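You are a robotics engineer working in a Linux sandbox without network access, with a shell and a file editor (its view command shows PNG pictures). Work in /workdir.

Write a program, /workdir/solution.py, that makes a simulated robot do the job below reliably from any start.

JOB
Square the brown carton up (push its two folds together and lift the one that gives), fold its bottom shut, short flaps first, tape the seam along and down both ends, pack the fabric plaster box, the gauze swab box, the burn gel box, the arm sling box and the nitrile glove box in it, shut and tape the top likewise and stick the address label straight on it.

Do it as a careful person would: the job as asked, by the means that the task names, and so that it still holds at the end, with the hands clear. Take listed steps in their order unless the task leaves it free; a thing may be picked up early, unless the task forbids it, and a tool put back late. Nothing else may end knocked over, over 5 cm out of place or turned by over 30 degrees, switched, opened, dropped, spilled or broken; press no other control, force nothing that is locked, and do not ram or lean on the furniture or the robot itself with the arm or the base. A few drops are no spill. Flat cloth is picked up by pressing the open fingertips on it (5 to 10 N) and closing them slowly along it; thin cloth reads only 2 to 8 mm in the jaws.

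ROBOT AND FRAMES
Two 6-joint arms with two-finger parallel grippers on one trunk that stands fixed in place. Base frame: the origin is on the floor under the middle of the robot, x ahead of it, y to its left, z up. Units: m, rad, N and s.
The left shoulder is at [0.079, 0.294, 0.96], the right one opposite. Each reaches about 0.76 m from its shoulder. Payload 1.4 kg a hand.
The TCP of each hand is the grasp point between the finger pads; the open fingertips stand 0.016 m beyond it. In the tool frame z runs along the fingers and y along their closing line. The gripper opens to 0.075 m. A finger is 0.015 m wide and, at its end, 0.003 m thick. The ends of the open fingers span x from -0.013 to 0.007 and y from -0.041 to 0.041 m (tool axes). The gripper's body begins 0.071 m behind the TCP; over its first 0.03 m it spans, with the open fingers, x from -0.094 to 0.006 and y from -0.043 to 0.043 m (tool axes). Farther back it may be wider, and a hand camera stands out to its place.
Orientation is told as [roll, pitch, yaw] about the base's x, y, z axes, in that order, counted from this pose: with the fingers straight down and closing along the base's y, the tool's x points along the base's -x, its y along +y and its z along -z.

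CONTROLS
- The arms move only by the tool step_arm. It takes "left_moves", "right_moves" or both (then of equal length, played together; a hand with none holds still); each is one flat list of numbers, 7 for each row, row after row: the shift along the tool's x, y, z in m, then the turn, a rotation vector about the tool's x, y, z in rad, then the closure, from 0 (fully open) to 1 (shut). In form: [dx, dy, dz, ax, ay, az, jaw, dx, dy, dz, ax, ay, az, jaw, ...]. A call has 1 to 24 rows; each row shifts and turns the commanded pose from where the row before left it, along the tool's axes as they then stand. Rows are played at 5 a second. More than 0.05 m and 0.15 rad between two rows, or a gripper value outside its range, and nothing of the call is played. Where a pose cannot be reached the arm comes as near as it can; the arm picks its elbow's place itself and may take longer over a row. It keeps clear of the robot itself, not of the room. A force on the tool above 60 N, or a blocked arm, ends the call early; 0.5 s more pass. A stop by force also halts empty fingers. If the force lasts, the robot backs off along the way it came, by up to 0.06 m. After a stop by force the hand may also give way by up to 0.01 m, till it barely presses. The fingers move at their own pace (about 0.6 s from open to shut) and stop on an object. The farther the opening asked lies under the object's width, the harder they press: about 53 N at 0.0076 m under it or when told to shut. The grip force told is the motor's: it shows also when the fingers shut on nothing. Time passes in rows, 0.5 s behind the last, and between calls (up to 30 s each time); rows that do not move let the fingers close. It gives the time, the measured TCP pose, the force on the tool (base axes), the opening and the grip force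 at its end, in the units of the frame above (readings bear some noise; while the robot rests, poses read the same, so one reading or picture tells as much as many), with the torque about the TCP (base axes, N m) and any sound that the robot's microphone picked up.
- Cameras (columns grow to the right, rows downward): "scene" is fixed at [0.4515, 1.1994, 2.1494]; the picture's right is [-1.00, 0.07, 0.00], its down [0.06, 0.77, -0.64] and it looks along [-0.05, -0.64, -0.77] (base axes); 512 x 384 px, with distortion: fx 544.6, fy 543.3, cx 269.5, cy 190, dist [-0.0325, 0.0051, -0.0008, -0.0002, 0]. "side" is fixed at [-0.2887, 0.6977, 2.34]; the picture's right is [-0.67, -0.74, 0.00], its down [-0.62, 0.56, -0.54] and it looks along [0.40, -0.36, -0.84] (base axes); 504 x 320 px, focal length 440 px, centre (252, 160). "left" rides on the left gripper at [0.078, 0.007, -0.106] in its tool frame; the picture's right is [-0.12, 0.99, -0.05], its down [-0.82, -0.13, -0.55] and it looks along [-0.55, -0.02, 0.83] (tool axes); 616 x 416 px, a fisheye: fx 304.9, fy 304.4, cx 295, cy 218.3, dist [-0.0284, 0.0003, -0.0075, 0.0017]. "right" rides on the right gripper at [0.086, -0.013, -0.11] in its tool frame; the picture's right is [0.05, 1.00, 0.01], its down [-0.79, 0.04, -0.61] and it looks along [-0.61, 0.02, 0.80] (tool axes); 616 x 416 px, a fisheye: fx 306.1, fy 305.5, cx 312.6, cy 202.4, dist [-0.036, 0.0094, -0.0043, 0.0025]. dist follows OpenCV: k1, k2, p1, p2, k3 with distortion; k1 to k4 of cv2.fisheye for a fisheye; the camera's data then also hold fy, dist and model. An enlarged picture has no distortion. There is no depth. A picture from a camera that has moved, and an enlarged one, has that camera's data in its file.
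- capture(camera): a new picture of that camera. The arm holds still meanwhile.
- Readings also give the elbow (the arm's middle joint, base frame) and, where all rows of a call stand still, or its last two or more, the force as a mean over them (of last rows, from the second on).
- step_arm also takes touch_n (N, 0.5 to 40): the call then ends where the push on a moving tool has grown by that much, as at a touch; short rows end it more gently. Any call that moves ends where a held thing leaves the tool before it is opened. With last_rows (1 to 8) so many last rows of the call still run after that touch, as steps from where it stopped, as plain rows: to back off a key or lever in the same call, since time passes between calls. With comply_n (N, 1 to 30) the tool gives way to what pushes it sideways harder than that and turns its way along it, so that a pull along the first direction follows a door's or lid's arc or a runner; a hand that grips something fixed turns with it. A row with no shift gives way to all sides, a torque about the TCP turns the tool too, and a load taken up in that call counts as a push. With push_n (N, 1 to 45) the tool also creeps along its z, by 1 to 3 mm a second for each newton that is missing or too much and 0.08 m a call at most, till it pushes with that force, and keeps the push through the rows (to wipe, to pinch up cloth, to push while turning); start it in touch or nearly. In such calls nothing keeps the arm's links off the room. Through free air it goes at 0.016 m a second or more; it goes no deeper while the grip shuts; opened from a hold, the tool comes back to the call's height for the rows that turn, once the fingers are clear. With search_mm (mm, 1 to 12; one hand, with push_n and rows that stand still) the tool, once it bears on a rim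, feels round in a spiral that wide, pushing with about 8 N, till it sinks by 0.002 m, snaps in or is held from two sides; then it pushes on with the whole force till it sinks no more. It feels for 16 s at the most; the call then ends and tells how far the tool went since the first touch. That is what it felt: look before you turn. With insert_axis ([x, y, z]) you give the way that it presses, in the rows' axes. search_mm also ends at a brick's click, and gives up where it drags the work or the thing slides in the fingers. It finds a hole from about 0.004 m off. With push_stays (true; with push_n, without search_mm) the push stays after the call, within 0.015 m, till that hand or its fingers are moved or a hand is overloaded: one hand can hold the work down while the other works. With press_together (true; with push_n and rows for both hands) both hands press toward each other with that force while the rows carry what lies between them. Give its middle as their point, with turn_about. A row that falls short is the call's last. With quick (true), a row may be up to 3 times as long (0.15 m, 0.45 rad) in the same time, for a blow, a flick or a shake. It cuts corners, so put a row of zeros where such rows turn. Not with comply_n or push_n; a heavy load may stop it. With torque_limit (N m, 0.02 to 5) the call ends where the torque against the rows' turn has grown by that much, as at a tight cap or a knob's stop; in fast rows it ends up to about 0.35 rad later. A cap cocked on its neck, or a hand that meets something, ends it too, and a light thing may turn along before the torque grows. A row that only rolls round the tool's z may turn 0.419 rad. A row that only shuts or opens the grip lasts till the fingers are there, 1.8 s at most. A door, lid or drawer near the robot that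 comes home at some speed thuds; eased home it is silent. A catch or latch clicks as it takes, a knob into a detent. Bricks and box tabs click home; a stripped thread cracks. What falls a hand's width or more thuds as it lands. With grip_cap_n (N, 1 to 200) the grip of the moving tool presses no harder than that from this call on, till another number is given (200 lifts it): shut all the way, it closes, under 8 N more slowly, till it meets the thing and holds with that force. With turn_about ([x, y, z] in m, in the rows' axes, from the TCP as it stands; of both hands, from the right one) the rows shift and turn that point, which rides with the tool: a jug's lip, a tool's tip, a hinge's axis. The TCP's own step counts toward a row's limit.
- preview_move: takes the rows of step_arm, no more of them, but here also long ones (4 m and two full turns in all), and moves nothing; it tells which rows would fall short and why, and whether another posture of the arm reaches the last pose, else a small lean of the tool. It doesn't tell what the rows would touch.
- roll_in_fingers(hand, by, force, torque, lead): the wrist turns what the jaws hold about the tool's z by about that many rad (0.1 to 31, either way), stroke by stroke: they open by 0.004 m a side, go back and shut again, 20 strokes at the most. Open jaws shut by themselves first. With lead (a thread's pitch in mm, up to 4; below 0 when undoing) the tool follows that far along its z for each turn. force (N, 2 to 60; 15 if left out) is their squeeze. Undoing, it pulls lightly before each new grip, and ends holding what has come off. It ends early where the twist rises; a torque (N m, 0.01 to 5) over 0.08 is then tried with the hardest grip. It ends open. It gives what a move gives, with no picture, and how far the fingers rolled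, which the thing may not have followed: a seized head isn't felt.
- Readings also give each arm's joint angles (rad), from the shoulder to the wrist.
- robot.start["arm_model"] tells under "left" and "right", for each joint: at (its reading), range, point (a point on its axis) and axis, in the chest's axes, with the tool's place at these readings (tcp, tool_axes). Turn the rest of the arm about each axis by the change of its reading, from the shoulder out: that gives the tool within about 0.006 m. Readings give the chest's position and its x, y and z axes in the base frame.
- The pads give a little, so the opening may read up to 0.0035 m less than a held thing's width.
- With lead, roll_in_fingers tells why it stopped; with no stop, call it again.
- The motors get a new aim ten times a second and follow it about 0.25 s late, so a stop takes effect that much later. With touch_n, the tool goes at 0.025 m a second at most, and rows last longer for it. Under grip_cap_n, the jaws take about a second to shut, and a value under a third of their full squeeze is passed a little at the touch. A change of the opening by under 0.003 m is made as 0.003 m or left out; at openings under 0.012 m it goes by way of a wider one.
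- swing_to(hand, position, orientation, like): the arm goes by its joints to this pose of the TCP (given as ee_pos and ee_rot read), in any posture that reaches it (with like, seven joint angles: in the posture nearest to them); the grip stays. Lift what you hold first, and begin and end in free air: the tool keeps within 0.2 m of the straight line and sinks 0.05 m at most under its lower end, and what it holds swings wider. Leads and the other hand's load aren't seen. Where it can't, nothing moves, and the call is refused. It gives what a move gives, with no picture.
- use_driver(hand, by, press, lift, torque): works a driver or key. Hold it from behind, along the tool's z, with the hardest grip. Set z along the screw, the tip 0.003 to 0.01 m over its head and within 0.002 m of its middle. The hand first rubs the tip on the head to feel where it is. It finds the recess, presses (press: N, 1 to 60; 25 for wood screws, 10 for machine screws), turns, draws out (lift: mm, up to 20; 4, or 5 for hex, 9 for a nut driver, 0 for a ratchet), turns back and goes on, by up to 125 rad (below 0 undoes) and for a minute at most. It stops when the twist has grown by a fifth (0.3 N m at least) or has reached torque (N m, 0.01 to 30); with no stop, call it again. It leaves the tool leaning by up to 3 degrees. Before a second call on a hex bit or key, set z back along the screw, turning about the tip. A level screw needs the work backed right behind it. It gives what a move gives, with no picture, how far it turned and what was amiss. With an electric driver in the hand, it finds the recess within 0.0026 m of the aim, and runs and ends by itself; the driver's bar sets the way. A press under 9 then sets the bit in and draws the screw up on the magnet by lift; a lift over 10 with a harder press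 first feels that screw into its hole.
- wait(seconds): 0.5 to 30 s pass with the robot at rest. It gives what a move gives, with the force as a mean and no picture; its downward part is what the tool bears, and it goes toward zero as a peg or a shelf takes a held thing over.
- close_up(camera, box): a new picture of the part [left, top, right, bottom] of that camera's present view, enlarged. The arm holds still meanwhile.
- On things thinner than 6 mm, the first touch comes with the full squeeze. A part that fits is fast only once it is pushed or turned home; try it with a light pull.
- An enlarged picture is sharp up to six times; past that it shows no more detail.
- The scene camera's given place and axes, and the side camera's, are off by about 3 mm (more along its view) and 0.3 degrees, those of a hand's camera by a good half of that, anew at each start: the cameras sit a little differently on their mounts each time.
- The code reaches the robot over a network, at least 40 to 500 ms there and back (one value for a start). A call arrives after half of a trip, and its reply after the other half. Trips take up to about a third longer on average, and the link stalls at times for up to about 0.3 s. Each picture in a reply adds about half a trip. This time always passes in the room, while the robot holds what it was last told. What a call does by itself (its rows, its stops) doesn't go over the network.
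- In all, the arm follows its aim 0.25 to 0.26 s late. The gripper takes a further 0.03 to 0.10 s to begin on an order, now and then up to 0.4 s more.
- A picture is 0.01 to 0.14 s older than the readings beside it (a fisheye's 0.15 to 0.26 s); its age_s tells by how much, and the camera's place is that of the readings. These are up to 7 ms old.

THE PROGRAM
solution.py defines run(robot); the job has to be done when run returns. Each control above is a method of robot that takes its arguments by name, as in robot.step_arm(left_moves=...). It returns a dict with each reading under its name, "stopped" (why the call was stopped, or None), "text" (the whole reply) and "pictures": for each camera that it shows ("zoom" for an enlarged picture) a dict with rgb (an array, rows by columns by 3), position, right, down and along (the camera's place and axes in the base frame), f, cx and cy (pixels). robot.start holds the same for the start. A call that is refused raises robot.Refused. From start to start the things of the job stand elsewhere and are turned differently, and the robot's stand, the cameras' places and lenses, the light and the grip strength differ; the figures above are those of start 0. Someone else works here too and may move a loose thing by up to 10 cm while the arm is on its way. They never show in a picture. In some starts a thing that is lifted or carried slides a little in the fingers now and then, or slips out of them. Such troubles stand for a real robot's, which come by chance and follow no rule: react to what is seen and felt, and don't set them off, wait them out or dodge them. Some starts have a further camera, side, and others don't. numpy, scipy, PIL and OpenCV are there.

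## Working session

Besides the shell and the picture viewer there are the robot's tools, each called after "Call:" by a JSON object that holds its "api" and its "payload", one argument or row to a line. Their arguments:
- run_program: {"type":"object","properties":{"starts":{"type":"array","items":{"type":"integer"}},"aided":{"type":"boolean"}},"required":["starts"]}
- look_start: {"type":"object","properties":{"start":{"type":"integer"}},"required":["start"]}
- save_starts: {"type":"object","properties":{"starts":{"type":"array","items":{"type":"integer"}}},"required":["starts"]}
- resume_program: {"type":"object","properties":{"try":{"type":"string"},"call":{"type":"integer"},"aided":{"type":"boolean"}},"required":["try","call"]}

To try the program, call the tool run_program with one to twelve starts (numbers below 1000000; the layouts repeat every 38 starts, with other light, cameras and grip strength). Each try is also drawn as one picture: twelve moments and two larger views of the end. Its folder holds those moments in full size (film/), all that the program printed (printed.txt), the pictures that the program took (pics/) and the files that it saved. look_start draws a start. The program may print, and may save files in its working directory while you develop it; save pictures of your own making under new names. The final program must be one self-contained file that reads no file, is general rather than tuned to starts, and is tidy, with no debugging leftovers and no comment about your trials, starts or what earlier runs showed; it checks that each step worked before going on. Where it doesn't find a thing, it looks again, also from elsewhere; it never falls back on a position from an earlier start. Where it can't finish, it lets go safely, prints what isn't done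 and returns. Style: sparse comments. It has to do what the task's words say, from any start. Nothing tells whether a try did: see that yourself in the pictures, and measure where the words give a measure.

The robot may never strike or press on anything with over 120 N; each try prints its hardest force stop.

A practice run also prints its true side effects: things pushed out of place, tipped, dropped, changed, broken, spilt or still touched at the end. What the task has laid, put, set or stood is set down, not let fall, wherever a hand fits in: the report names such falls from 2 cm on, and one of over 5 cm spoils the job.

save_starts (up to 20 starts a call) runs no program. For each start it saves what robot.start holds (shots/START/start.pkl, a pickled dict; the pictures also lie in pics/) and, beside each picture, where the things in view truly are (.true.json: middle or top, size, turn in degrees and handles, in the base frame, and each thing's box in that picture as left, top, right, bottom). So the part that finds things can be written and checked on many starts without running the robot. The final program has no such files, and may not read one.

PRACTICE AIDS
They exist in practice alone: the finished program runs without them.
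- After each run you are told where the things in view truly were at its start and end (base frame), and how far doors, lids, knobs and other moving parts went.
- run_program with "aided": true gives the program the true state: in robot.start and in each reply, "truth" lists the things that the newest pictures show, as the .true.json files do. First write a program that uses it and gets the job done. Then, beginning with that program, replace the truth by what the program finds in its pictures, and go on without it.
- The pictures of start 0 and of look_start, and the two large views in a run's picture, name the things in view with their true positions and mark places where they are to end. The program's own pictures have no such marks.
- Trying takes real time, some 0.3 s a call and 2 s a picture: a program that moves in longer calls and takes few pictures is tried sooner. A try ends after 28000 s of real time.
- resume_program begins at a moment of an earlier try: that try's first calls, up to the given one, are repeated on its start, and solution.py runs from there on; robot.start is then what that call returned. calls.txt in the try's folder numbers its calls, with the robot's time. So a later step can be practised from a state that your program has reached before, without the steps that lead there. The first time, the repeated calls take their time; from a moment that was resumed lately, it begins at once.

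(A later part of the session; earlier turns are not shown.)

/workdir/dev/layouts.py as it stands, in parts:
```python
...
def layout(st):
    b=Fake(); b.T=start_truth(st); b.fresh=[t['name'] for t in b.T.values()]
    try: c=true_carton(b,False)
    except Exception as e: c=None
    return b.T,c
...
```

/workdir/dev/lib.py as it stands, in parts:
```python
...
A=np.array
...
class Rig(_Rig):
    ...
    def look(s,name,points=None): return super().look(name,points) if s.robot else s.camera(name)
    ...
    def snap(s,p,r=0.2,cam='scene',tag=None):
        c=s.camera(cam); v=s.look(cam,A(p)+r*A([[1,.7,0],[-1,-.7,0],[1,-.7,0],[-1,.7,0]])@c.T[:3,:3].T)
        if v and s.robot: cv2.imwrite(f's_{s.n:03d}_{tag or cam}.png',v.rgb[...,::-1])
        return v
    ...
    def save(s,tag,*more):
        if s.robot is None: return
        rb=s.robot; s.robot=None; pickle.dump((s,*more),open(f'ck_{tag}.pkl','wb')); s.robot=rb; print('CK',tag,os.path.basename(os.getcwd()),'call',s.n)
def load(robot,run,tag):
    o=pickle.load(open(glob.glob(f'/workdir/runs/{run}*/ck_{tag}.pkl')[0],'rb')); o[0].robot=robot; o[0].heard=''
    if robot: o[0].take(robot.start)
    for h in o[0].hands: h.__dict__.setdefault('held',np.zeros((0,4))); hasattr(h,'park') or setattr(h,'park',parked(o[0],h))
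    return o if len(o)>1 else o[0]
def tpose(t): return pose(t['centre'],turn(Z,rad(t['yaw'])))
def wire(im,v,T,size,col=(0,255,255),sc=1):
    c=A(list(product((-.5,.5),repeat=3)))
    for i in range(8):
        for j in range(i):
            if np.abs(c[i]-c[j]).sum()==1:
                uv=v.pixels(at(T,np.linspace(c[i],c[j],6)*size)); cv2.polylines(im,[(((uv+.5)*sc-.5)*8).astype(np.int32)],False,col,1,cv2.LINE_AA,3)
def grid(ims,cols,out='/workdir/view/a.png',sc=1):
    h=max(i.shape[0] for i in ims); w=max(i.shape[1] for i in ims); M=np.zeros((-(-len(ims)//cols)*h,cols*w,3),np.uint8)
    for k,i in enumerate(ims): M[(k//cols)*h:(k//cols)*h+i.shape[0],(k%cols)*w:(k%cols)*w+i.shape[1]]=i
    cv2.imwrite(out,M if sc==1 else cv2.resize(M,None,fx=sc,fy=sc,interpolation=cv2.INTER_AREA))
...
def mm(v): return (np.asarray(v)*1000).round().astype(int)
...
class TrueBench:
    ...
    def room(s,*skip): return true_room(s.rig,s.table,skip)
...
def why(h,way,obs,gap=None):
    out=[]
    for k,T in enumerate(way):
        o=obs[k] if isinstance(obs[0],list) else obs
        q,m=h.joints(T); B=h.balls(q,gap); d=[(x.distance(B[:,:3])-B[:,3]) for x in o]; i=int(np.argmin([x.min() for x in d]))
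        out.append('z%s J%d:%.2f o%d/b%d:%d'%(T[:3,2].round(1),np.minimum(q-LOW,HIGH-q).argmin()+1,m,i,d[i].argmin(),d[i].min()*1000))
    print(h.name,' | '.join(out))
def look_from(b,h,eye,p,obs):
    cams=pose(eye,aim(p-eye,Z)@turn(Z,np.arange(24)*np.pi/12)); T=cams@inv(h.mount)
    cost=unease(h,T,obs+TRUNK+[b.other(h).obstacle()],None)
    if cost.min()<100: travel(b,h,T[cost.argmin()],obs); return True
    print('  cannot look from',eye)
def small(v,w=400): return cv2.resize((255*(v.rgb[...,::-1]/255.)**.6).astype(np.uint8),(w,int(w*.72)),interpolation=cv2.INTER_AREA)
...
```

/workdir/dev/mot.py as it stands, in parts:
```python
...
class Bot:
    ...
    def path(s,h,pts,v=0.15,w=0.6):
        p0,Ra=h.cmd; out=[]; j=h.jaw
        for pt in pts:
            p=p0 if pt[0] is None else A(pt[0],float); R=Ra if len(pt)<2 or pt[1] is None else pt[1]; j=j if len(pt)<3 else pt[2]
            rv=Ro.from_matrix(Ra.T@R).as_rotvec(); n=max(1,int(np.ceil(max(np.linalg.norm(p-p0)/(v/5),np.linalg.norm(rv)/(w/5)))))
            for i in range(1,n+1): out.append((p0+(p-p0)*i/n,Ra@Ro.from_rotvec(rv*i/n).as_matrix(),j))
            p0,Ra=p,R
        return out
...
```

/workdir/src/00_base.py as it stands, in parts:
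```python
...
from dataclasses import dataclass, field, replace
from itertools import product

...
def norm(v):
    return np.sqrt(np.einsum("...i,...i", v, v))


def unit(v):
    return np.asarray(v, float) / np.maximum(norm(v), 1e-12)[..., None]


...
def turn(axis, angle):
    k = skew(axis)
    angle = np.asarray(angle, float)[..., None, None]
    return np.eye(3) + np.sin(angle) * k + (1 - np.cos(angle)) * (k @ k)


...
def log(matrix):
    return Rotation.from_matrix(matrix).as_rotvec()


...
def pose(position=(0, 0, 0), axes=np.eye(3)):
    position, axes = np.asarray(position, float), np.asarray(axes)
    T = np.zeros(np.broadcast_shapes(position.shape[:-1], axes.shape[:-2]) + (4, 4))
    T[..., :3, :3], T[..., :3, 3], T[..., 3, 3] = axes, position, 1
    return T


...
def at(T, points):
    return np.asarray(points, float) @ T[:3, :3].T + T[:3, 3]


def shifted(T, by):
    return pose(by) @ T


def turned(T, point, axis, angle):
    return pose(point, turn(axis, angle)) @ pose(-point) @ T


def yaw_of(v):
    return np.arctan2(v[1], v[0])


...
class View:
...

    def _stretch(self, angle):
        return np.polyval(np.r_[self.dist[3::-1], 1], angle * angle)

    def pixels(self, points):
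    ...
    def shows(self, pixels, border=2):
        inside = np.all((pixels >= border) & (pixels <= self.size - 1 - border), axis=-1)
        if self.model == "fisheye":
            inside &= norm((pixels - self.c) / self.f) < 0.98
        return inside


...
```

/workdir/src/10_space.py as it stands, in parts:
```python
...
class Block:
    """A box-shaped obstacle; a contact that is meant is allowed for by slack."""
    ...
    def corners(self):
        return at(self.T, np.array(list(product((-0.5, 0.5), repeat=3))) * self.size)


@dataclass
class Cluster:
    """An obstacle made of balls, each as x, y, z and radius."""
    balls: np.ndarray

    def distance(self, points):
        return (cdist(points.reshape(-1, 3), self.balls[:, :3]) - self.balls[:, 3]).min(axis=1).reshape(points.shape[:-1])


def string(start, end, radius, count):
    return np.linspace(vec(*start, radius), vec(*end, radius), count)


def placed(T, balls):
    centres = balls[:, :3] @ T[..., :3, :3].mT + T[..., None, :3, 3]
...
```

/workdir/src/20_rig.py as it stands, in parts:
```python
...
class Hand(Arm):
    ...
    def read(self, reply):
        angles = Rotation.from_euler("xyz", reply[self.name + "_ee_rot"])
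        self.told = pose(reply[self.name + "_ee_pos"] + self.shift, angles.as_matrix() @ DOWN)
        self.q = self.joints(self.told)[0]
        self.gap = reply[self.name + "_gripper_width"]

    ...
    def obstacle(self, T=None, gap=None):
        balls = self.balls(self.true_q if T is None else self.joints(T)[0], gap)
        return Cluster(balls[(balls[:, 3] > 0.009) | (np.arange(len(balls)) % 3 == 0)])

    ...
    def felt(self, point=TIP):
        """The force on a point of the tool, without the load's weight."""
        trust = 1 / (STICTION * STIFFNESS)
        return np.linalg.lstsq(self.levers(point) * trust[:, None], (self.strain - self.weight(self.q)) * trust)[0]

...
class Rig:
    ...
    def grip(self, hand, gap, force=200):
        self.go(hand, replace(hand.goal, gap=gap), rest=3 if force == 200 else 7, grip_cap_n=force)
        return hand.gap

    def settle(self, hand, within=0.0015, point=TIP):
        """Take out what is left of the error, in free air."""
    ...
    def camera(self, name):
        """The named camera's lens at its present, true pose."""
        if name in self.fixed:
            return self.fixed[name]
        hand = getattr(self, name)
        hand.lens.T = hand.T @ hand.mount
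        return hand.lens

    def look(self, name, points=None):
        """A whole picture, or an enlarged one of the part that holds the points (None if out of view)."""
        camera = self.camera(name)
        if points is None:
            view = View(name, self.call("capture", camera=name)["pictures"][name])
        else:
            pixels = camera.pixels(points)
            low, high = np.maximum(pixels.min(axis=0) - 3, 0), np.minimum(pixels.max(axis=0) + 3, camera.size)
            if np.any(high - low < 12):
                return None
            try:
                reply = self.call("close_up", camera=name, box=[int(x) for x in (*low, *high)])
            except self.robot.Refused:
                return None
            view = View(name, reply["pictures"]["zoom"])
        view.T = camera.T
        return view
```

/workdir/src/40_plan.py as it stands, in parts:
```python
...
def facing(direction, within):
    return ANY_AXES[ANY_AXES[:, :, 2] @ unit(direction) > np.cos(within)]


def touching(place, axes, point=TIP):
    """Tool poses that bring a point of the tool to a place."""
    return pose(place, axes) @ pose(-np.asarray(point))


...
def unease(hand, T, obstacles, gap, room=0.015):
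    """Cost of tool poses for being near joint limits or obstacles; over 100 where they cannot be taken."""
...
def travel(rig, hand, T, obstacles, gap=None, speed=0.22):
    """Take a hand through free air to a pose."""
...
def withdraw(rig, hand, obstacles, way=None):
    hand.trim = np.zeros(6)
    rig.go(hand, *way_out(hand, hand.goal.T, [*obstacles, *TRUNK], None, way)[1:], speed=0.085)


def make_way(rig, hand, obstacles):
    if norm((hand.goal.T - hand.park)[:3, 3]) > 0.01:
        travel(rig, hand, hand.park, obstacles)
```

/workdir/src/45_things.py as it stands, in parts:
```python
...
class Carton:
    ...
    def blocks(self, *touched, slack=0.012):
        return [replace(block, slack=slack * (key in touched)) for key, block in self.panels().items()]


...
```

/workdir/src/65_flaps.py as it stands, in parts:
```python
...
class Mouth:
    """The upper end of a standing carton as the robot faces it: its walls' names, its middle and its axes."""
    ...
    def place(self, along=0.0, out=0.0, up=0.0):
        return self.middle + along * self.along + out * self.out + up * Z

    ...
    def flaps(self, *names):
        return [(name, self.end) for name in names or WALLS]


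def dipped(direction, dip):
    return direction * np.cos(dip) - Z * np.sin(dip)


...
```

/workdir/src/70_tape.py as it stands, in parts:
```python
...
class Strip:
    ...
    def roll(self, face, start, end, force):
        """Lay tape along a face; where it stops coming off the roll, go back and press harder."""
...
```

View /workdir/runs/077_start30/film.png

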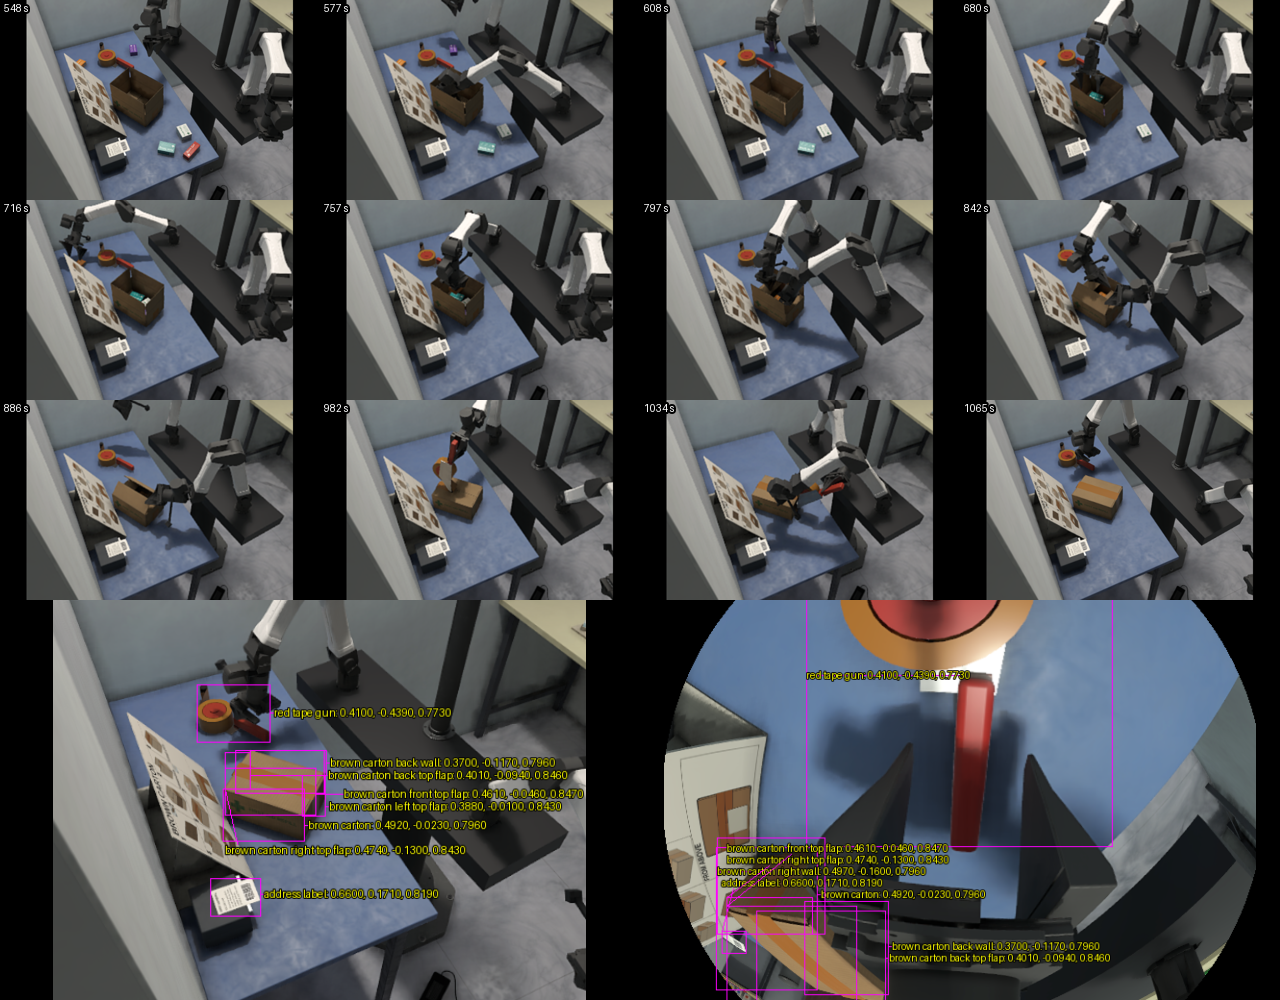

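```bash
cd /workdir && cat > solution.py <<'E'
import sys; sys.path.insert(0,'/workdir/dev')
from lib import *
import lib
def run(robot):
    b,w,G,g0=load(robot,'077_start30','taped'); L,R=b.hands; c=w.carton; obs=w.room()+c.blocks()
    print({k:v for k,v in b.T.items() if 'label' in k})
    T=tpose(b.T['address label']); p=T[:3,3]; ims=[]
    make_way(b,R,obs)
    for d in ((-.13,0,.17),(-.06,.2,.03),(-.18,.05,.03)):
        if look_from(b,L,p+d,p,obs) and robot:
            v=b.snap(p,.09,'left'); im=(255*(v.rgb[...,::-1]/255.)**.6).astype(np.uint8); wire(im,v,T,A(b.T['address label']['size'])); ims.append(cv2.resize(im,(560,400),interpolation=cv2.INTER_AREA))
    if robot: ims.append(small(b.snap(p,.1),560)); grid(ims,2)
E
dev/dry
```

```text
{'address label': {'name': 'address label', 'centre': [0.66, 0.171, 0.819], 'size': [0.064, 0.096, 0.0], 'yaw': -98.0, 'tilt': 0, 'foot_top_z': [0.818, 0.819]}, 'label feeder': {'name': 'label feeder', 'centre': [0.695, 0.166, 0.781], 'size': [0.12, 0.118, 0.075], 'yaw': -98.0, 'tilt': 0, 'foot_top_z': [0.744, 0.819]}}
```

Call:
{"api": "resume_program", "payload": {
  "try": "077_start30",
  "call": 800,
  "aided": true
}}

```text
start 30: the program ran to its end; ended at 1091 s after 10 calls; force stops 0; side effects: none; picture: runs/078_start30/film.png
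truly, at the start (base frame, m): brown carton middle [0.361, -0.005, 0.746], turned -88.0 degrees; fabric plaster box middle [0.604, -0.515, 0.756], turned -148.0 degrees; brown carton inside top [0.317, -0.007, 0.823], turned -88.0 degrees; gauze swab box middle [0.336, 0.217, 0.762], turned -99.0 degrees; burn gel box middle [0.359, 0.325, 0.758], turned -162.0 degrees; arm sling box middle [0.453, 0.254, 0.758], turned -43.0 degrees; nitrile glove box middle [0.254, -0.473, 0.759], turned 69.0 degrees; address label middle [0.66, 0.171, 0.819], turned -98.0 degrees; red tape gun middle [0.393, -0.344, 0.773], turned -47.0 degrees; brown carton right bottom flap middle [0.282, -0.192, 0.748], turned to -0.0 degrees (shut 90.0, open 0.0); brown carton right wall middle [0.367, -0.19, 0.748], turned to 2.0 degrees (shut 90.0, open 0.0); brown carton back bottom flap middle [0.277, -0.157, 0.754], turned to 0.0 degrees (shut 90.0, open 0.0); brown carton back wall middle [0.366, -0.155, 0.754], turned to 178.0 degrees (shut 90.0, open 0.0); brown carton back top flap middle [0.455, -0.152, 0.754], turned to 0.0 degrees (shut 90.0, open 0.0)
truly, at the end (base frame, m): brown carton middle [0.492, -0.023, 0.796], turned -54.0 degrees; fabric plaster box middle [0.422, -0.088, 0.795], turned -148.0 degrees; burn gel box middle [0.491, -0.087, 0.765], turned 125.0 degrees; arm sling box middle [0.431, -0.121, 0.765], turned -43.0 degrees; address label middle [0.66, 0.171, 0.819], turned -98.0 degrees; label feeder middle [0.695, 0.166, 0.781], turned -98.0 degrees; brown carton front top flap middle [0.461, -0.046, 0.847], turned to 90.1 degrees (shut 90.0, open 0.0); carton leaflet middle [0.664, -0.105, 0.876], turned -96.0 degrees; brown carton left top flap middle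 [0.388, -0.01, 0.843], turned to 89.9 degrees (shut 90.0, open 0.0); brown carton left wall middle [0.365, 0.02, 0.796], turned to 88.5 degrees (shut 90.0, open 0.0); red tape gun middle [0.41, -0.439, 0.773], turned -68.0 degrees; brown carton right top flap middle [0.474, -0.13, 0.843], turned to 89.9 degrees (shut 90.0, open 0.0); brown carton back top flap middle [0.401, -0.094, 0.846], turned to 90.3 degrees (shut 90.0, open 0.0); brown carton right bottom flap middle [0.474, -0.13, 0.749], turned to 89.7 degrees (shut 90.0, open 0.0); brown carton right wall middle [0.497, -0.16, 0.796], turned to 88.5 degrees (shut 90.0, open 0.0); brown carton back wall middle [0.37, -0.117, 0.796], turned to 91.5 degrees (shut 90.0, open 0.0)
truly, parts that move: brown carton right bottom flap turns from 90 (shut) to 0 (open) degrees: -0 at the start, -0 to 89.9 on the way, 89.7 at the end; brown carton right wall turns from 90 (shut) to 0 (open) degrees: 2 at the start, 2 to 88.6 on the way, 88.5 at the end; brown carton back bottom flap turns from 90 (shut) to 0 (open) degrees: 0 at the start, 0 to 0 on the way, 0 at the end; brown carton back wall turns from 90 (shut) to 0 (open) degrees: 178 at the start, 91.4 to 178 on the way, 91.5 at the end; brown carton back top flap turns from 90 (shut) to 0 (open) degrees: 0 at the start, -1 to 90.3 on the way, 90.3 at the end; brown carton left top flap turns from 90 (shut) to 0 (open) degrees: -0 at the start, -0 to 135.3 on the way, 89.9 at the end; brown carton front top flap turns from 90 (shut) to 0 (open) degrees: 0.8 at the start, 0.2 to 90.2 on the way, 90.1 at the end; brown carton right top flap turns from 90 (shut) to 0 (open) degrees: 0 at the start, 0 to 135 on the way, 89.9 at the end
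{'address label': {'name': 'address label', 'centre': [0.66, 0.171, 0.819], 'size': [0.064, 0.096, 0.0], 'yaw': -98.0, 'tilt': 0, 'foot_top_z': [0.818, 0.819]}, 'label feeder': {'name': 'label feeder', 'centre': [0.695, 0.166, 0.781], 'size': [0.12, 0.118, 0.075], 'yaw': -98.0, 'tilt': 0, 'foot_top_z': [0.744, 0.819]}}
```

View /workdir/view/a.png

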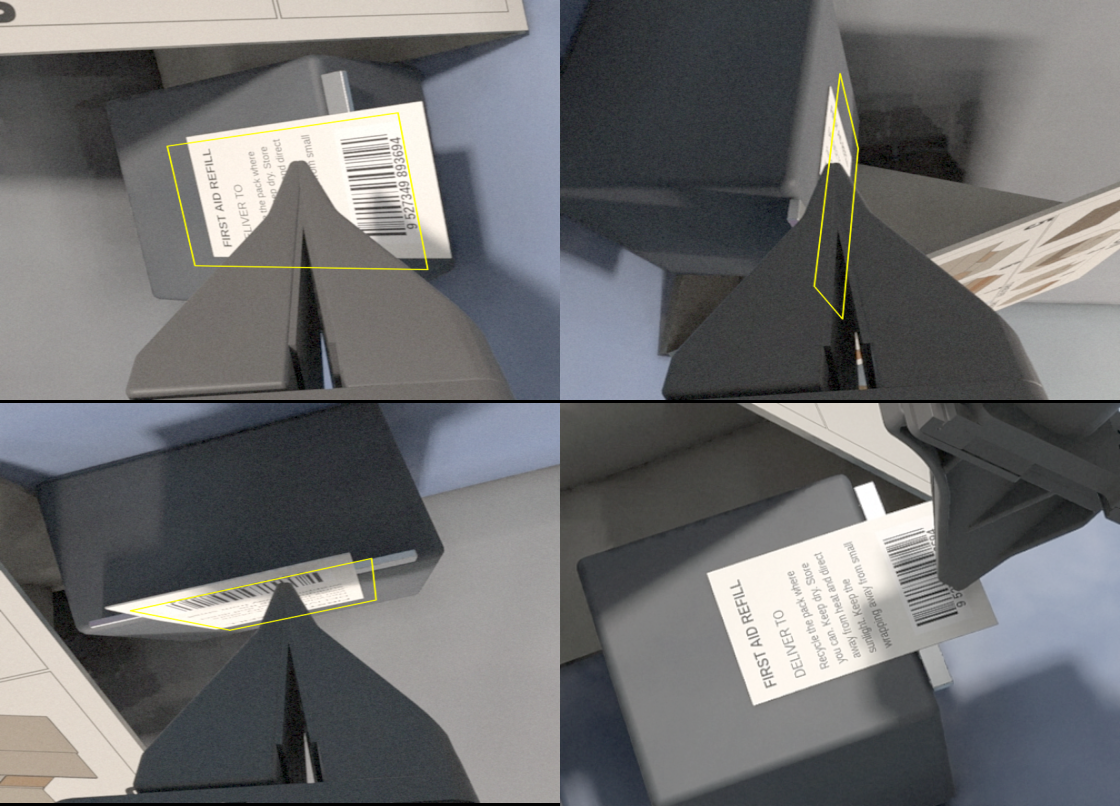

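```bash
cd /workdir && python3 - <<'E'
import re
p='src/10_space.py'; s=open(p).read()
s=s.replace('''        return at(self.T, np.array(list(product((-0.5, 0.5), repeat=3))) * self.size)
''','''        return at(self.T, np.array(list(product((-0.5, 0.5), repeat=3))) * self.size)

    def edges(self):
        """Points on the edges, each with the edge's direction."""
        points = np.array(list(product(np.linspace(-0.42, 0.42, 7), (-0.5, 0.5), (-0.5, 0.5))))
        return np.vstack([np.c_[at(self.T, np.roll(points, k, axis=1) * self.size), np.tile(self.T[:3, k], (len(points), 1))]
                          for k in range(3) if self.size[k] > 0.005])

    def hides(self, eye, points):
        half = np.maximum(np.asarray(self.size) / 2 - self.slack - 0.0004, 0)
        start, way = (eye - self.T[:3, 3]) @ self.T[:3, :3], (points - eye) @ self.T[:3, :3] + 1e-12
        middle, reach = -start / way, half / np.abs(way)
        return (middle - reach).max(axis=-1).clip(0) < (middle + reach).min(axis=-1).clip(None, 1)
''')
s=s.replace('''.min(axis=1).reshape(points.shape[:-1])
''','''.min(axis=1).reshape(points.shape[:-1])

    def hides(self, eye, points):
        rays, balls = points.reshape(-1, 3) - eye, self.balls[:, :3] - eye
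        along = unit(rays) @ balls.T
        met = (norm(balls) ** 2 - along ** 2 < (self.balls[:, 3] + 0.005) ** 2) & (along > 0.03) & (along < norm(rays)[:, None])
        return met.any(axis=1).reshape(points.shape[:-1])
''')
open(p,'w').write(s)
p='src/00_base.py'; s=open(p).read()
s=s.replace("from itertools import product","from functools import cached_property\nfrom itertools import product")
s=s.replace('''    def _stretch(self''','''    @cached_property
    def tones(self):
        """Brightness, red against green and blue against green, as logarithms."""
        logs = np.log(cv2.GaussianBlur(self.rgb.astype(np.float32), (0, 0), 0.7) + 10)
        return logs @ np.float32([(1 / 3, 1, 0), (1 / 3, -1, -1), (1 / 3, 0, 1)])

    def _stretch(self''',1)
open(p,'w').write(s)
E
cat > src/35_fit.py <<'E'


# ---------------------------------------------------------------- fitting shapes to pictures

def sampled(image, pixels):
    grid = np.float32(pixels).reshape(len(pixels), -1, 2)
    return cv2.remap(image, grid, None, cv2.INTER_LINEAR, borderMode=cv2.BORDER_REPLICATE).reshape(pixels.shape[:-1] + image.shape[2:])


def in_sight(view, points, hiders):
    eye = view.T[:3, 3]
    seen = view.shows(view.pixels(points)) & ((points - eye) @ view.T[:3, 2] > 0.05)
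    for hider in [*hiders, *view.arms]:
        seen[seen] = ~hider.hides(eye, points[seen])
    return seen


def crossings(view, edges, reach):
    """Look across a shape's edges: the directions in space, and the offsets and strengths of the picture's edges there."""
    points, along = edges[:, :3], edges[:, 3:]
    rays = points - view.T[:3, 3]
    across = unit(np.cross(rays, along))
    step = max(np.median(norm(rays)) / view.f[0], 0.0005)
    offsets = np.arange(-int(reach / step) - 4, int(reach / step) + 5) * step
    lines = view.pixels(points[:, None] + offsets[:, None] * across[:, None])
    tangent = view.pixels(points + step * unit(np.cross(across, rays))) - view.pixels(points)
    profile = sampled(view.tones, lines[:, :, None] + np.arange(-3, 4)[:, None] * tangent[:, None, None]).mean(axis=2)
    slope = norm((profile[:, 2:] - profile[:, :-2]) * (1, 1.5, 1.5))
    before, here, after = slope[:, :-2], slope[:, 1:-1], slope[:, 2:]
    peak = (here >= before) & (here > after) & view.shows(lines[:, 2:-2])
    places = offsets[2:-2] + step * peak * (after - before) / np.maximum(4 * here - 2 * after - 2 * before, 1e-9)
    strength = peak * here ** 2 / (here ** 2 + 0.05 ** 2 + (0.3 * here.max(axis=1, keepdims=True)) ** 2)
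    best = np.argsort(-strength, axis=1)[:, :5]
    return across, np.take_along_axis(places, best, 1), np.take_along_axis(strength, best, 1)


def fit(views, shape, guess, spread, hiders=()):
    """Adjust a shape's parameters till its edges lie on the pictures'. Returns them and the share of the edges found."""
    def edges_of(x):
        return np.vstack([part.edges() for part in shape(x)])

    guess, spread = np.asarray(guess, float), np.asarray(spread, float)
    random, x, support = np.random.default_rng(0), guess, 0.0
    for scatter in (1, 0.5, 0.15):
        edges = edges_of(x)
        moves = np.stack([edges_of(x + 0.01 * step)[:, :3] - edges[:, :3] for step in np.diag(spread)], axis=-1) / 0.01
        wide = np.clip(scatter * np.sqrt(np.mean(norm(moves) ** 2)), 0.0015, 0.015)
        found = []
        for view in views:
            seen = in_sight(view, edges[:, :3], [*shape(x), *hiders])
            if seen.sum() > 5:
                across, places, strength = crossings(view, edges[seen], 2.5 * wide)
                found.append((np.einsum("ni,nij->nj", across, moves[seen]), places, strength))
        if not found:
            return guess, 0.0
        slopes, places, strength = (np.float32(np.vstack(part)) for part in zip(*found))
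        steps = random.normal(0, scatter, (int(40 * scatter), len(x))) * (np.arange(int(40 * scatter)) > 0)[:, None]
        for width in np.geomspace(max(0.5 * wide, 0.001), 0.001, 7):
            miss = places - np.float32(steps @ slopes.T)[..., None]
            near = strength / (1 + (miss / np.float32(1.5 * width)) ** 2) ** 2
            weight = 0.2 * near.max(axis=2) / width ** 2
            pull = weight * (near * miss).sum(axis=2) / (near.sum(axis=2) + 1e-9)
            off = (x - guess) / spread + steps
            steps += np.linalg.solve(slopes.T * weight[:, None] @ slopes + np.eye(len(x)), (pull @ slopes - off)[..., None])[..., 0]
        best = np.argmax(near.max(axis=2).sum(axis=1) - norm(off) ** 2)
        x, support = x + spread * steps[best], near[best].max(axis=1).sum() / (len(slopes) + 5)
    return x, support
E
python3 - <<'E'
p='/workdir/src/20_rig.py'; s=open(p).read()
s=s.replace('''        view.T = camera.T
        return view''','''        view.T, view.arms = camera.T, [hand.obstacle() for hand in self.hands]
        return view''')
open(p,'w').write(s)
E
python3 - <<'E'
import sys; sys.path.insert(0,'/workdir/dev')
from layouts import *
for st in range(38):
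    T,c=layout(st); t=T.get('address label')
    print(st,t and (t['centre'],t['size'][:2],t['yaw']),c and c.T[:2,3].round(2),end=' | ' if st%2==0 else '\n')
E
```

```text
0 ([0.546, 0.411, 0.813], [0.064, 0.096], -58.0) [0.42 0.09] | 1 ([0.621, 0.225, 0.806], [0.064, 0.096], -75.0) [ 0.45 -0.01]
2 ([0.612, 0.279, 0.809], [0.064, 0.096], -98.0) [0.47 0.01] | 3 ([0.615, 0.102, 0.809], [0.064, 0.096], -103.0) [ 0.44 -0.11]
4 ([0.531, 0.31, 0.821], [0.064, 0.096], -91.0) [0.4  0.07] | 5 ([0.48, 0.331, 0.816], [0.064, 0.096], -84.0) [0.34 0.12]
6 ([0.537, 0.292, 0.821], [0.064, 0.096], -86.0) [0.43 0.04] | 7 ([0.644, 0.067, 0.816], [0.064, 0.096], -105.0) [ 0.46 -0.14]
8 ([0.616, 0.325, 0.822], [0.064, 0.096], -79.0) [0.47 0.03] | 9 ([0.593, 0.217, 0.824], [0.064, 0.096], -95.0) [0.35 0.03]
10 ([0.578, 0.542, 0.819], [0.064, 0.096], -71.0) [0.5  0.13] | 11 ([0.609, 0.102, 0.819], [0.064, 0.096], -105.0) [ 0.42 -0.1 ]
12 ([0.519, 0.381, 0.813], [0.064, 0.096], -89.0) [0.4  0.13] | 13 ([0.61, 0.323, 0.812], [0.064, 0.096], -110.0) [0.46 0.1 ]
14 ([0.571, 0.399, 0.812], [0.064, 0.096], -88.0) [0.45 0.15] | 15 ([0.566, 0.481, 0.808], [0.064, 0.096], -79.0) [0.49 0.22]
16 ([0.574, 0.424, 0.824], [0.064, 0.096], -109.0) [0.45 0.23] | 17 ([0.522, 0.248, 0.81], [0.064, 0.096], -90.0) [0.37 0.04]
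18 ([0.501, 0.555, 0.82], [0.064, 0.096], -49.0) [0.39 0.22] | 19 ([0.574, 0.154, 0.816], [0.064, 0.096], -75.0) [ 0.38 -0.  ]
20 ([0.532, 0.353, 0.814], [0.064, 0.096], -80.0) [0.45 0.09] | 21 ([0.503, 0.191, 0.81], [0.064, 0.096], -103.0) [ 0.42 -0.01]
22 ([0.654, 0.164, 0.813], [0.064, 0.096], -92.0) [ 0.37 -0.12] | 23 ([0.498, 0.399, 0.812], [0.064, 0.096], -96.0) [0.38 0.08]
24 ([0.628, 0.336, 0.817], [0.064, 0.096], -75.0) [0.52 0.14] | 25 ([0.516, 0.403, 0.812], [0.064, 0.096], -56.0) [0.43 0.1 ]
26 ([0.552, 0.501, 0.807], [0.064, 0.096], -81.0) [0.5  0.25] | 27 ([0.488, 0.469, 0.808], [0.064, 0.096], -61.0) [0.31 0.17]
28 ([0.611, 0.191, 0.82], [0.064, 0.096], -102.0) [ 0.44 -0.02] | 29 ([0.513, 0.478, 0.807], [0.064, 0.096], -76.0) [0.45 0.21]
30 ([0.66, 0.171, 0.819], [0.064, 0.096], -98.0) [ 0.36 -0.01] | 31 ([0.576, 0.435, 0.825], [0.064, 0.096], -83.0) [0.48 0.18]
32 ([0.573, 0.251, 0.809], [0.064, 0.096], -91.0) [0.44 0.01] | 33 ([0.638, 0.149, 0.822], [0.064, 0.096], -68.0) [ 0.42 -0.03]
34 ([0.515, 0.399, 0.808], [0.064, 0.096], -84.0) [0.41 0.08] | 35 ([0.667, 0.426, 0.823], [0.064, 0.096], -89.0) [0.51 0.16]
36 ([0.736, 0.262, 0.819], [0.064, 0.096], -88.0) [0.48 0.04] | 37 ([0.498, 0.38, 0.809], [0.064, 0.096], -83.0) [0.32 0.09]/workdir/dev/lib.py:104: UserWarning: Optimal rotation is not uniquely or poorly defined for the given sets of vectors.
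  a,w=A(a),A(w); Rm,e=Rotation.align_vectors(w-w.mean(0),a-a.mean(0)); Rm=Rm.as_matrix()
```

```bash
cd /workdir && cat >> dev/lib.py <<'E'
def overlay(v,parts,w=400,hid=(),gam=.6):
    sc=w/v.rgb.shape[1]; im=cv2.resize((255*(v.rgb[...,::-1]/255.)**gam).astype(np.uint8),None,fx=sc,fy=sc,interpolation=cv2.INTER_AREA)
    if parts:
        e=np.vstack([p.edges() for p in parts])[:,:3]; e=e[in_sight(v,e,[*parts,*hid])]
        for u in v.pixels(e): cv2.circle(im,tuple((((u+.5)*sc-.5)*8).astype(int)),8,(0,255,255),-1,cv2.LINE_AA,3)
    return im
E
cat > solution.py <<'E'
import sys; sys.path.insert(0,'/workdir/dev')
from lib import *
import lib
LABEL=vec(.096,.064,.0002)
def run(robot):
    b,w,G,g0=load(robot,'077_start30','taped'); L,R=b.hands; c=w.carton; obs=w.room()+c.blocks()
    T=tpose(b.T['address label'])@pose(axes=turn(Z,np.pi/2)); p=T[:3,3]; ims=[]
    make_way(b,R,obs)
    shape=lambda x:[Block(pose(x[:3],turn(Z,x[3])),LABEL)]
    holds=A([pose((-.045,0,0),aim(dipped(turn(Z,be)@X,.1),fl*Y)) for be in np.arange(-.3,.31,.1) for fl in(1,-1)])
    cost=unease(L,T@holds,obs,.03); print(cost); H=holds[cost.argmin()]
    views=[b.snap(p,.08)]
    travel(b,L,shifted(T@H@pose((0,0,-.06)),.08*Z),obs,.04); views+=[b.snap(p,.08,'left')]
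    if robot:
        t=time.time(); x,s=fit(views,shape,[*p,yaw_of(T[:,0])],[.006,.006,.004,.05]); print(x,s,time.time()-t,mm(x[:3]-p)); ims+=[overlay(v,shape(x)) for v in views]; T=shape(x)[0].T
    def st():
        if robot: ims.append(overlay(b.snap(L.T[:3,3]+.03*L.T[:3,2],.1),[])); ims.append(overlay(b.look('left'),[])); print(b.n,b.T['address label'],L.gap,L.felt(),mm(L.T[:3,3])); grid(ims,4)
    b.go(L,T@H@pose((0,0,-.04)),T@H,speed=.05); b.settle(L,.001); st(); b.save('at',w,G,g0,T,H)
    b.grip(L,0); st()
    b.go(L,shifted(T@H,.012*Z-.015*T[:3,0]),speed=.02); st()
    b.go(L,shifted(T@H,.04*Z-.07*T[:3,0]),speed=.03); st()
    b.go(L,shifted(T@H,.08*Z-.1*T[:3,0]),speed=.03); st(); b.save('label',w,G,g0,T,H)
E
dev/dry
```

```text
[2.401 1.927 2.315 1.977 2.076 2.016 1.771 2.027 1.793 2.282 1.811 2.361 1.813 2.264]
```

Call:
{"api": "resume_program", "payload": {
  "try": "077_start30",
  "call": 800,
  "aided": true
}}

```text
start 30: the program ran to its end; ended at 1097 s after 25 calls; force stops 0; side effects: rc label is still touched; picture: runs/079_start30/film.png
truly, at the start (base frame, m): brown carton middle [0.361, -0.005, 0.746], turned -88.0 degrees; fabric plaster box middle [0.604, -0.515, 0.756], turned -148.0 degrees; brown carton inside top [0.317, -0.007, 0.823], turned -88.0 degrees; gauze swab box middle [0.336, 0.217, 0.762], turned -99.0 degrees; burn gel box middle [0.359, 0.325, 0.758], turned -162.0 degrees; arm sling box middle [0.453, 0.254, 0.758], turned -43.0 degrees; nitrile glove box middle [0.254, -0.473, 0.759], turned 69.0 degrees; address label middle [0.66, 0.171, 0.819], turned -98.0 degrees; red tape gun middle [0.393, -0.344, 0.773], turned -47.0 degrees; brown carton right bottom flap middle [0.282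, -0.192, 0.748], turned to -0.0 degrees (shut 90.0, open 0.0); brown carton right wall middle [0.367, -0.19, 0.748], turned to 2.0 degrees (shut 90.0, open 0.0); brown carton back bottom flap middle [0.277, -0.157, 0.754], turned to 0.0 degrees (shut 90.0, open 0.0); brown carton back wall middle [0.366, -0.155, 0.754], turned to 178.0 degrees (shut 90.0, open 0.0); brown carton back top flap middle [0.455, -0.152, 0.754], turned to 0.0 degrees (shut 90.0, open 0.0)
truly, at the end (base frame, m): brown carton middle [0.492, -0.023, 0.796], turned -54.0 degrees; address label middle [0.558, 0.188, 0.879], turned -98.0 degrees; label feeder middle [0.695, 0.166, 0.781], turned -98.0 degrees; brown carton left top flap middle [0.388, -0.01, 0.843], turned to 89.9 degrees (shut 90.0, open 0.0); brown carton left wall middle [0.365, 0.02, 0.796], turned to 88.5 degrees (shut 90.0, open 0.0); brown carton front top flap middle [0.461, -0.046, 0.847], turned to 90.1 degrees (shut 90.0, open 0.0); brown carton front bottom flap middle [0.461, -0.046, 0.745], turned to 90.0 degrees (shut 90.0, open 0.0); brown carton back top flap middle [0.401, -0.094, 0.846], turned to 90.3 degrees (shut 90.0, open 0.0); brown carton right top flap middle [0.474, -0.13, 0.843], turned to 89.9 degrees (shut 90.0, open 0.0); red tape gun middle [0.41, -0.439, 0.773], turned -68.0 degrees; carton leaflet middle [0.664, -0.105, 0.876], turned -96.0 degrees; brown carton back wall middle [0.37, -0.117, 0.796], turned to 91.5 degrees (shut 90.0, open 0.0); brown carton right wall middle [0.497, -0.16, 0.796], turned to 88.5 degrees (shut 90.0, open 0.0)
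truly, parts that move: brown carton right bottom flap turns from 90 (shut) to 0 (open) degrees: -0 at the start, -0 to -0 on the way, -0 at the end; brown carton right wall turns from 90 (shut) to 0 (open) degrees: 2 at the start, 2 to 88.5 on the way, 88.5 at the end; brown carton back bottom flap turns from 90 (shut) to 0 (open) degrees: 0 at the start, 0 to 0 on the way, 0 at the end; brown carton back wall turns from 90 (shut) to 0 (open) degrees: 178 at the start, 91.5 to 178 on the way, 91.5 at the end; brown carton back top flap turns from 90 (shut) to 0 (open) degrees: 0 at the start, 0 to 90.3 on the way, 90.3 at the end; brown carton right top flap turns from 90 (shut) to 0 (open) degrees: 89.9 at the start, 89.9 to 89.9 on the way, 89.9 at the end; brown carton front top flap turns from 90 (shut) to 0 (open) degrees: 90.1 at the start, 90.1 to 90.1 on the way, 90.1 at the end; brown carton left top flap turns from 90 (shut) to 0 (open) degrees: 89.9 at the start, 89.9 to 89.9 on the way, 89.9 at the end
[2.401 1.927 2.315 1.977 2.076 2.016 1.771 2.027 1.793 2.282 1.811 2.361 1.813 2.264]
[ 0.656  0.167  0.817 -0.141] 0.70425487 0.04330754280090332 [-4 -4 -2]
813 {'name': 'address label', 'centre': [0.66, 0.171, 0.819], 'size': [0.064, 0.096, 0.0], 'yaw': -98.0, 'tilt': 0, 'foot_top_z': [0.818, 0.819]} 0.0401 [ 0.188  0.092 -0.219] [611 174 815]
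CK at 079_start30 call 813
816 {'name': 'address label', 'centre': [0.66, 0.171, 0.82], 'size': [0.064, 0.096, 0.0], 'yaw': -98.0, 'tilt': 0, 'foot_top_z': [0.819, 0.822]} 0.0003 [-0.296  0.138  0.291] [612 173 819]
819 {'name': 'address label', 'centre': [0.644, 0.177, 0.822], 'size': [0.064, 0.096, 0.0], 'yaw': -98.0, 'tilt': 4, 'foot_top_z': [0.819, 0.825]} 0.0003 [ 0.825  0.012 -0.255] [595 176 823]
  ! limit left 0 1 [-0.4   0.88  2.34 -1.55 -0.26  1.54] -0.01
822 {'name': 'address label', 'centre': [0.587, 0.185, 0.829], 'size': [0.064, 0.096, 0.0], 'yaw': -98.0, 'tilt': 18, 'foot_top_z': [0.814, 0.843]} 0.0003 [ 1.321 -0.008 -0.04 ] [540 185 841]
825 {'name': 'address label', 'centre': [0.558, 0.188, 0.879], 'size': [0.064, 0.096, 0.0], 'yaw': -98.0, 'tilt': 18, 'foot_top_z': [0.866, 0.892]} 0.0003 [ 1.338 -0.012 -0.712] [511 188 890]
CK label 079_start30 call 825
```

View /workdir/view/a.png

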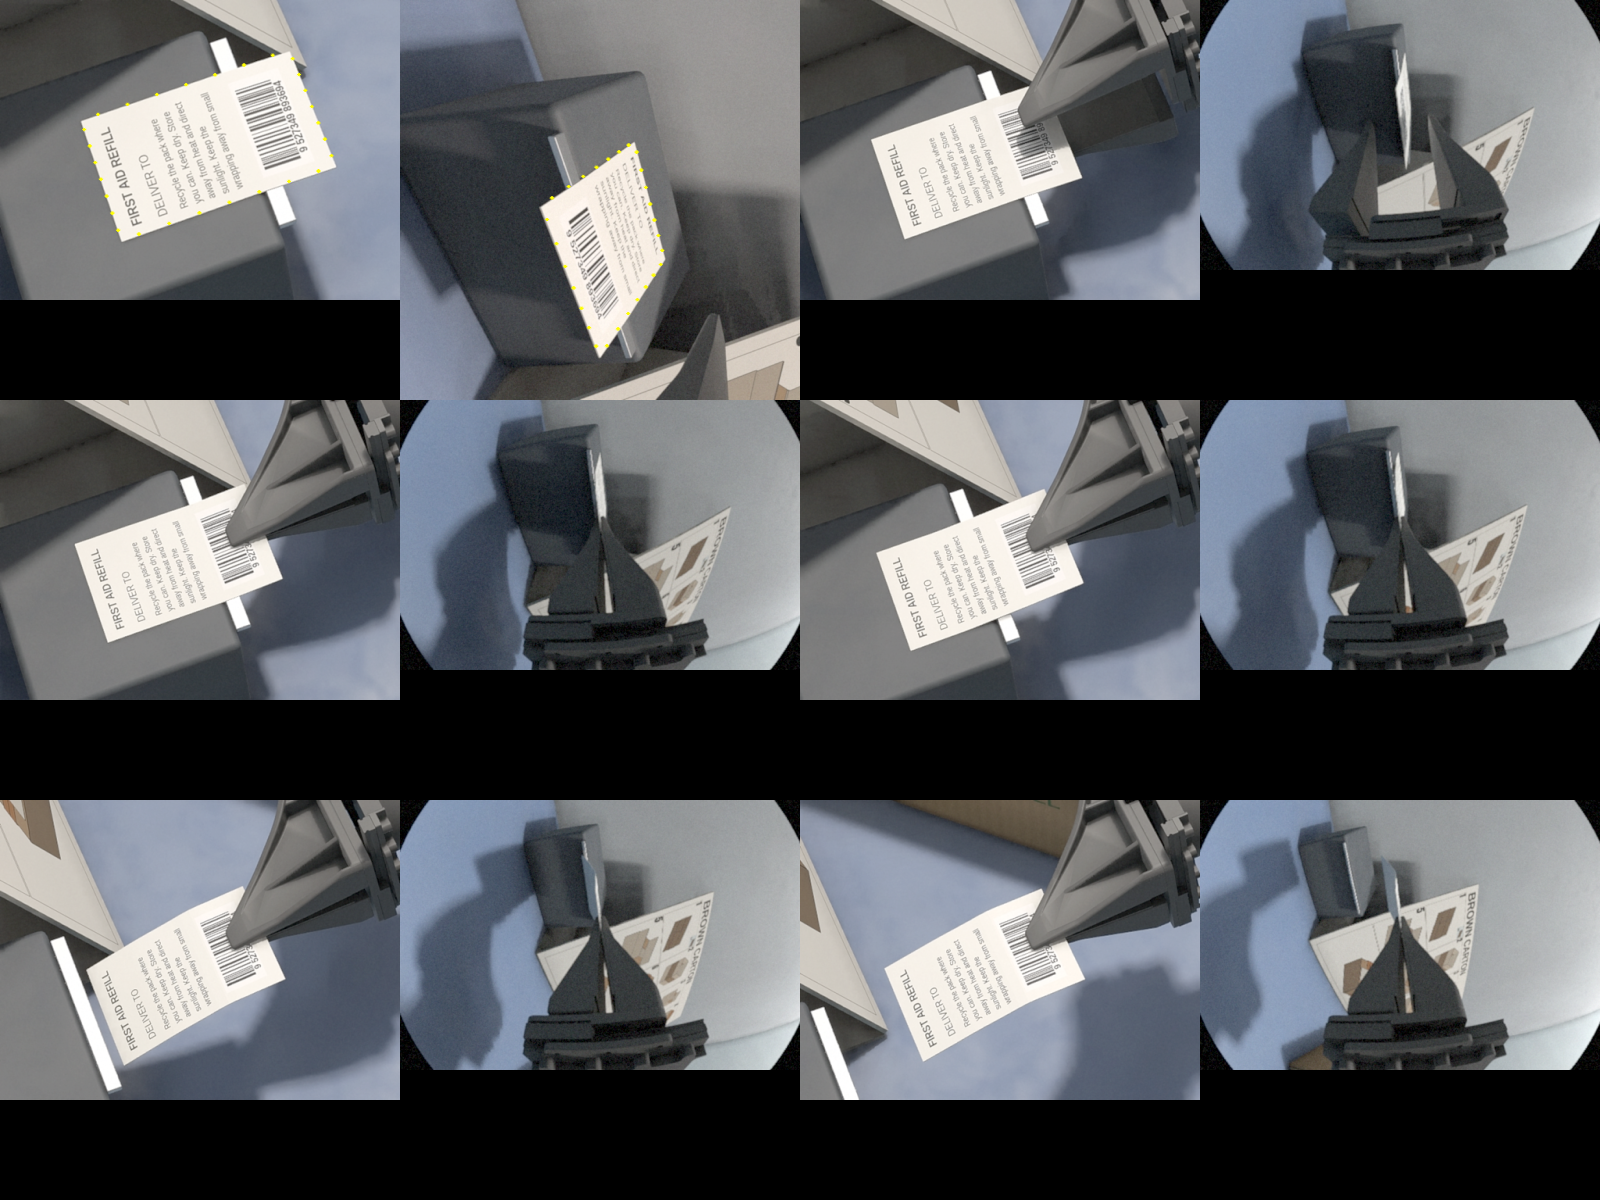

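```bash
cd /workdir && cat > solution.py <<'E'
import sys; sys.path.insert(0,'/workdir/dev')
from lib import *
import lib
def run(robot):
    b,w,G,g0,T,H=load(robot,'079_start30','label'); L,R=b.hands; c=w.carton; ims=[]
    shape=lambda x:replace(c,T=turned(shifted(c.T,x[:3]),c.T[:3,3]+x[:3],Z,x[3])).blocks()
    v=b.snap(c.T[:3,3],.2)
    if robot:
        t=time.time(); x,s=fit([v],shape,[0,0,0,0],[.01,.01,.002,.05]); print(x,s,time.time()-t); ims+=[overlay(v,shape(x))]; c=replace(c,T=turned(shifted(c.T,x[:3]),c.T[:3,3]+x[:3],Z,x[3]))
    obs=w.room()+c.blocks(); m=Mouth(c); out=-.039
    goal=pose(m.place(0,out),aim(Z,-m.along))
    def held(up,back=0): return shifted(turned(goal@H,at(goal,H[:3,3]),goal[:3,1],.25),up*Z+back*m.along)
    def st():
        if robot: ims.append(overlay(b.snap(goal[:3,3]+.02*Z,.11),[])); t=b.T['address label']; print(b.n,t['centre'],t['yaw'],t['tilt'],t['foot_top_z'],L.felt(),R.felt(),mm(L.miss)); grid(ims,4)
    why(L,[held(.09),held(.01)],obs)
    travel(b,L,held(.08,-.017),obs); b.settle(L); st()
    b.go(L,held(.05,-.017),speed=.03); st()
    b.go(L,held(.03,-.006),speed=.03); st()
    b.go(L,held(.012,-.001),speed=.03); st(); b.save('laid',w,G,g0,T,H,c)
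    ax=facing(-Z,.7); P=touching(m.place(-.02,out),ax); cost=unease(R,P,w.room()+c.blocks(*m.flaps())+[L.obstacle()],0); P=P[cost.argmin()]; print(cost.min(),P[:3,2])
    reach(b,R,shifted(P,.015*Z),obs,0,way=Z); b.go(R,Aim(P,0,-6*Z),speed=.03); st()
    b.grip(L,.008); b.go(L,held(.012,.015),speed=.02); st()
    b.go(L,held(.015,.04),speed=.02); st()
    b.go(L,held(.06,.08),speed=.05)
    b.go(R,Aim(shifted(P,.06*m.along),0,-6*Z),speed=.03); st()
    withdraw(b,R,obs,Z); make_way(b,R,obs); st()
E
dev/dry
```

```text
left z[ 0.6 -0.8 -0.3] J6:0.49 o22/b75:77 | z[ 0.6 -0.8 -0.3] J4:0.38 o22/b36:2
0.22003608904901056 [ 0.369  0.213 -0.905]
```

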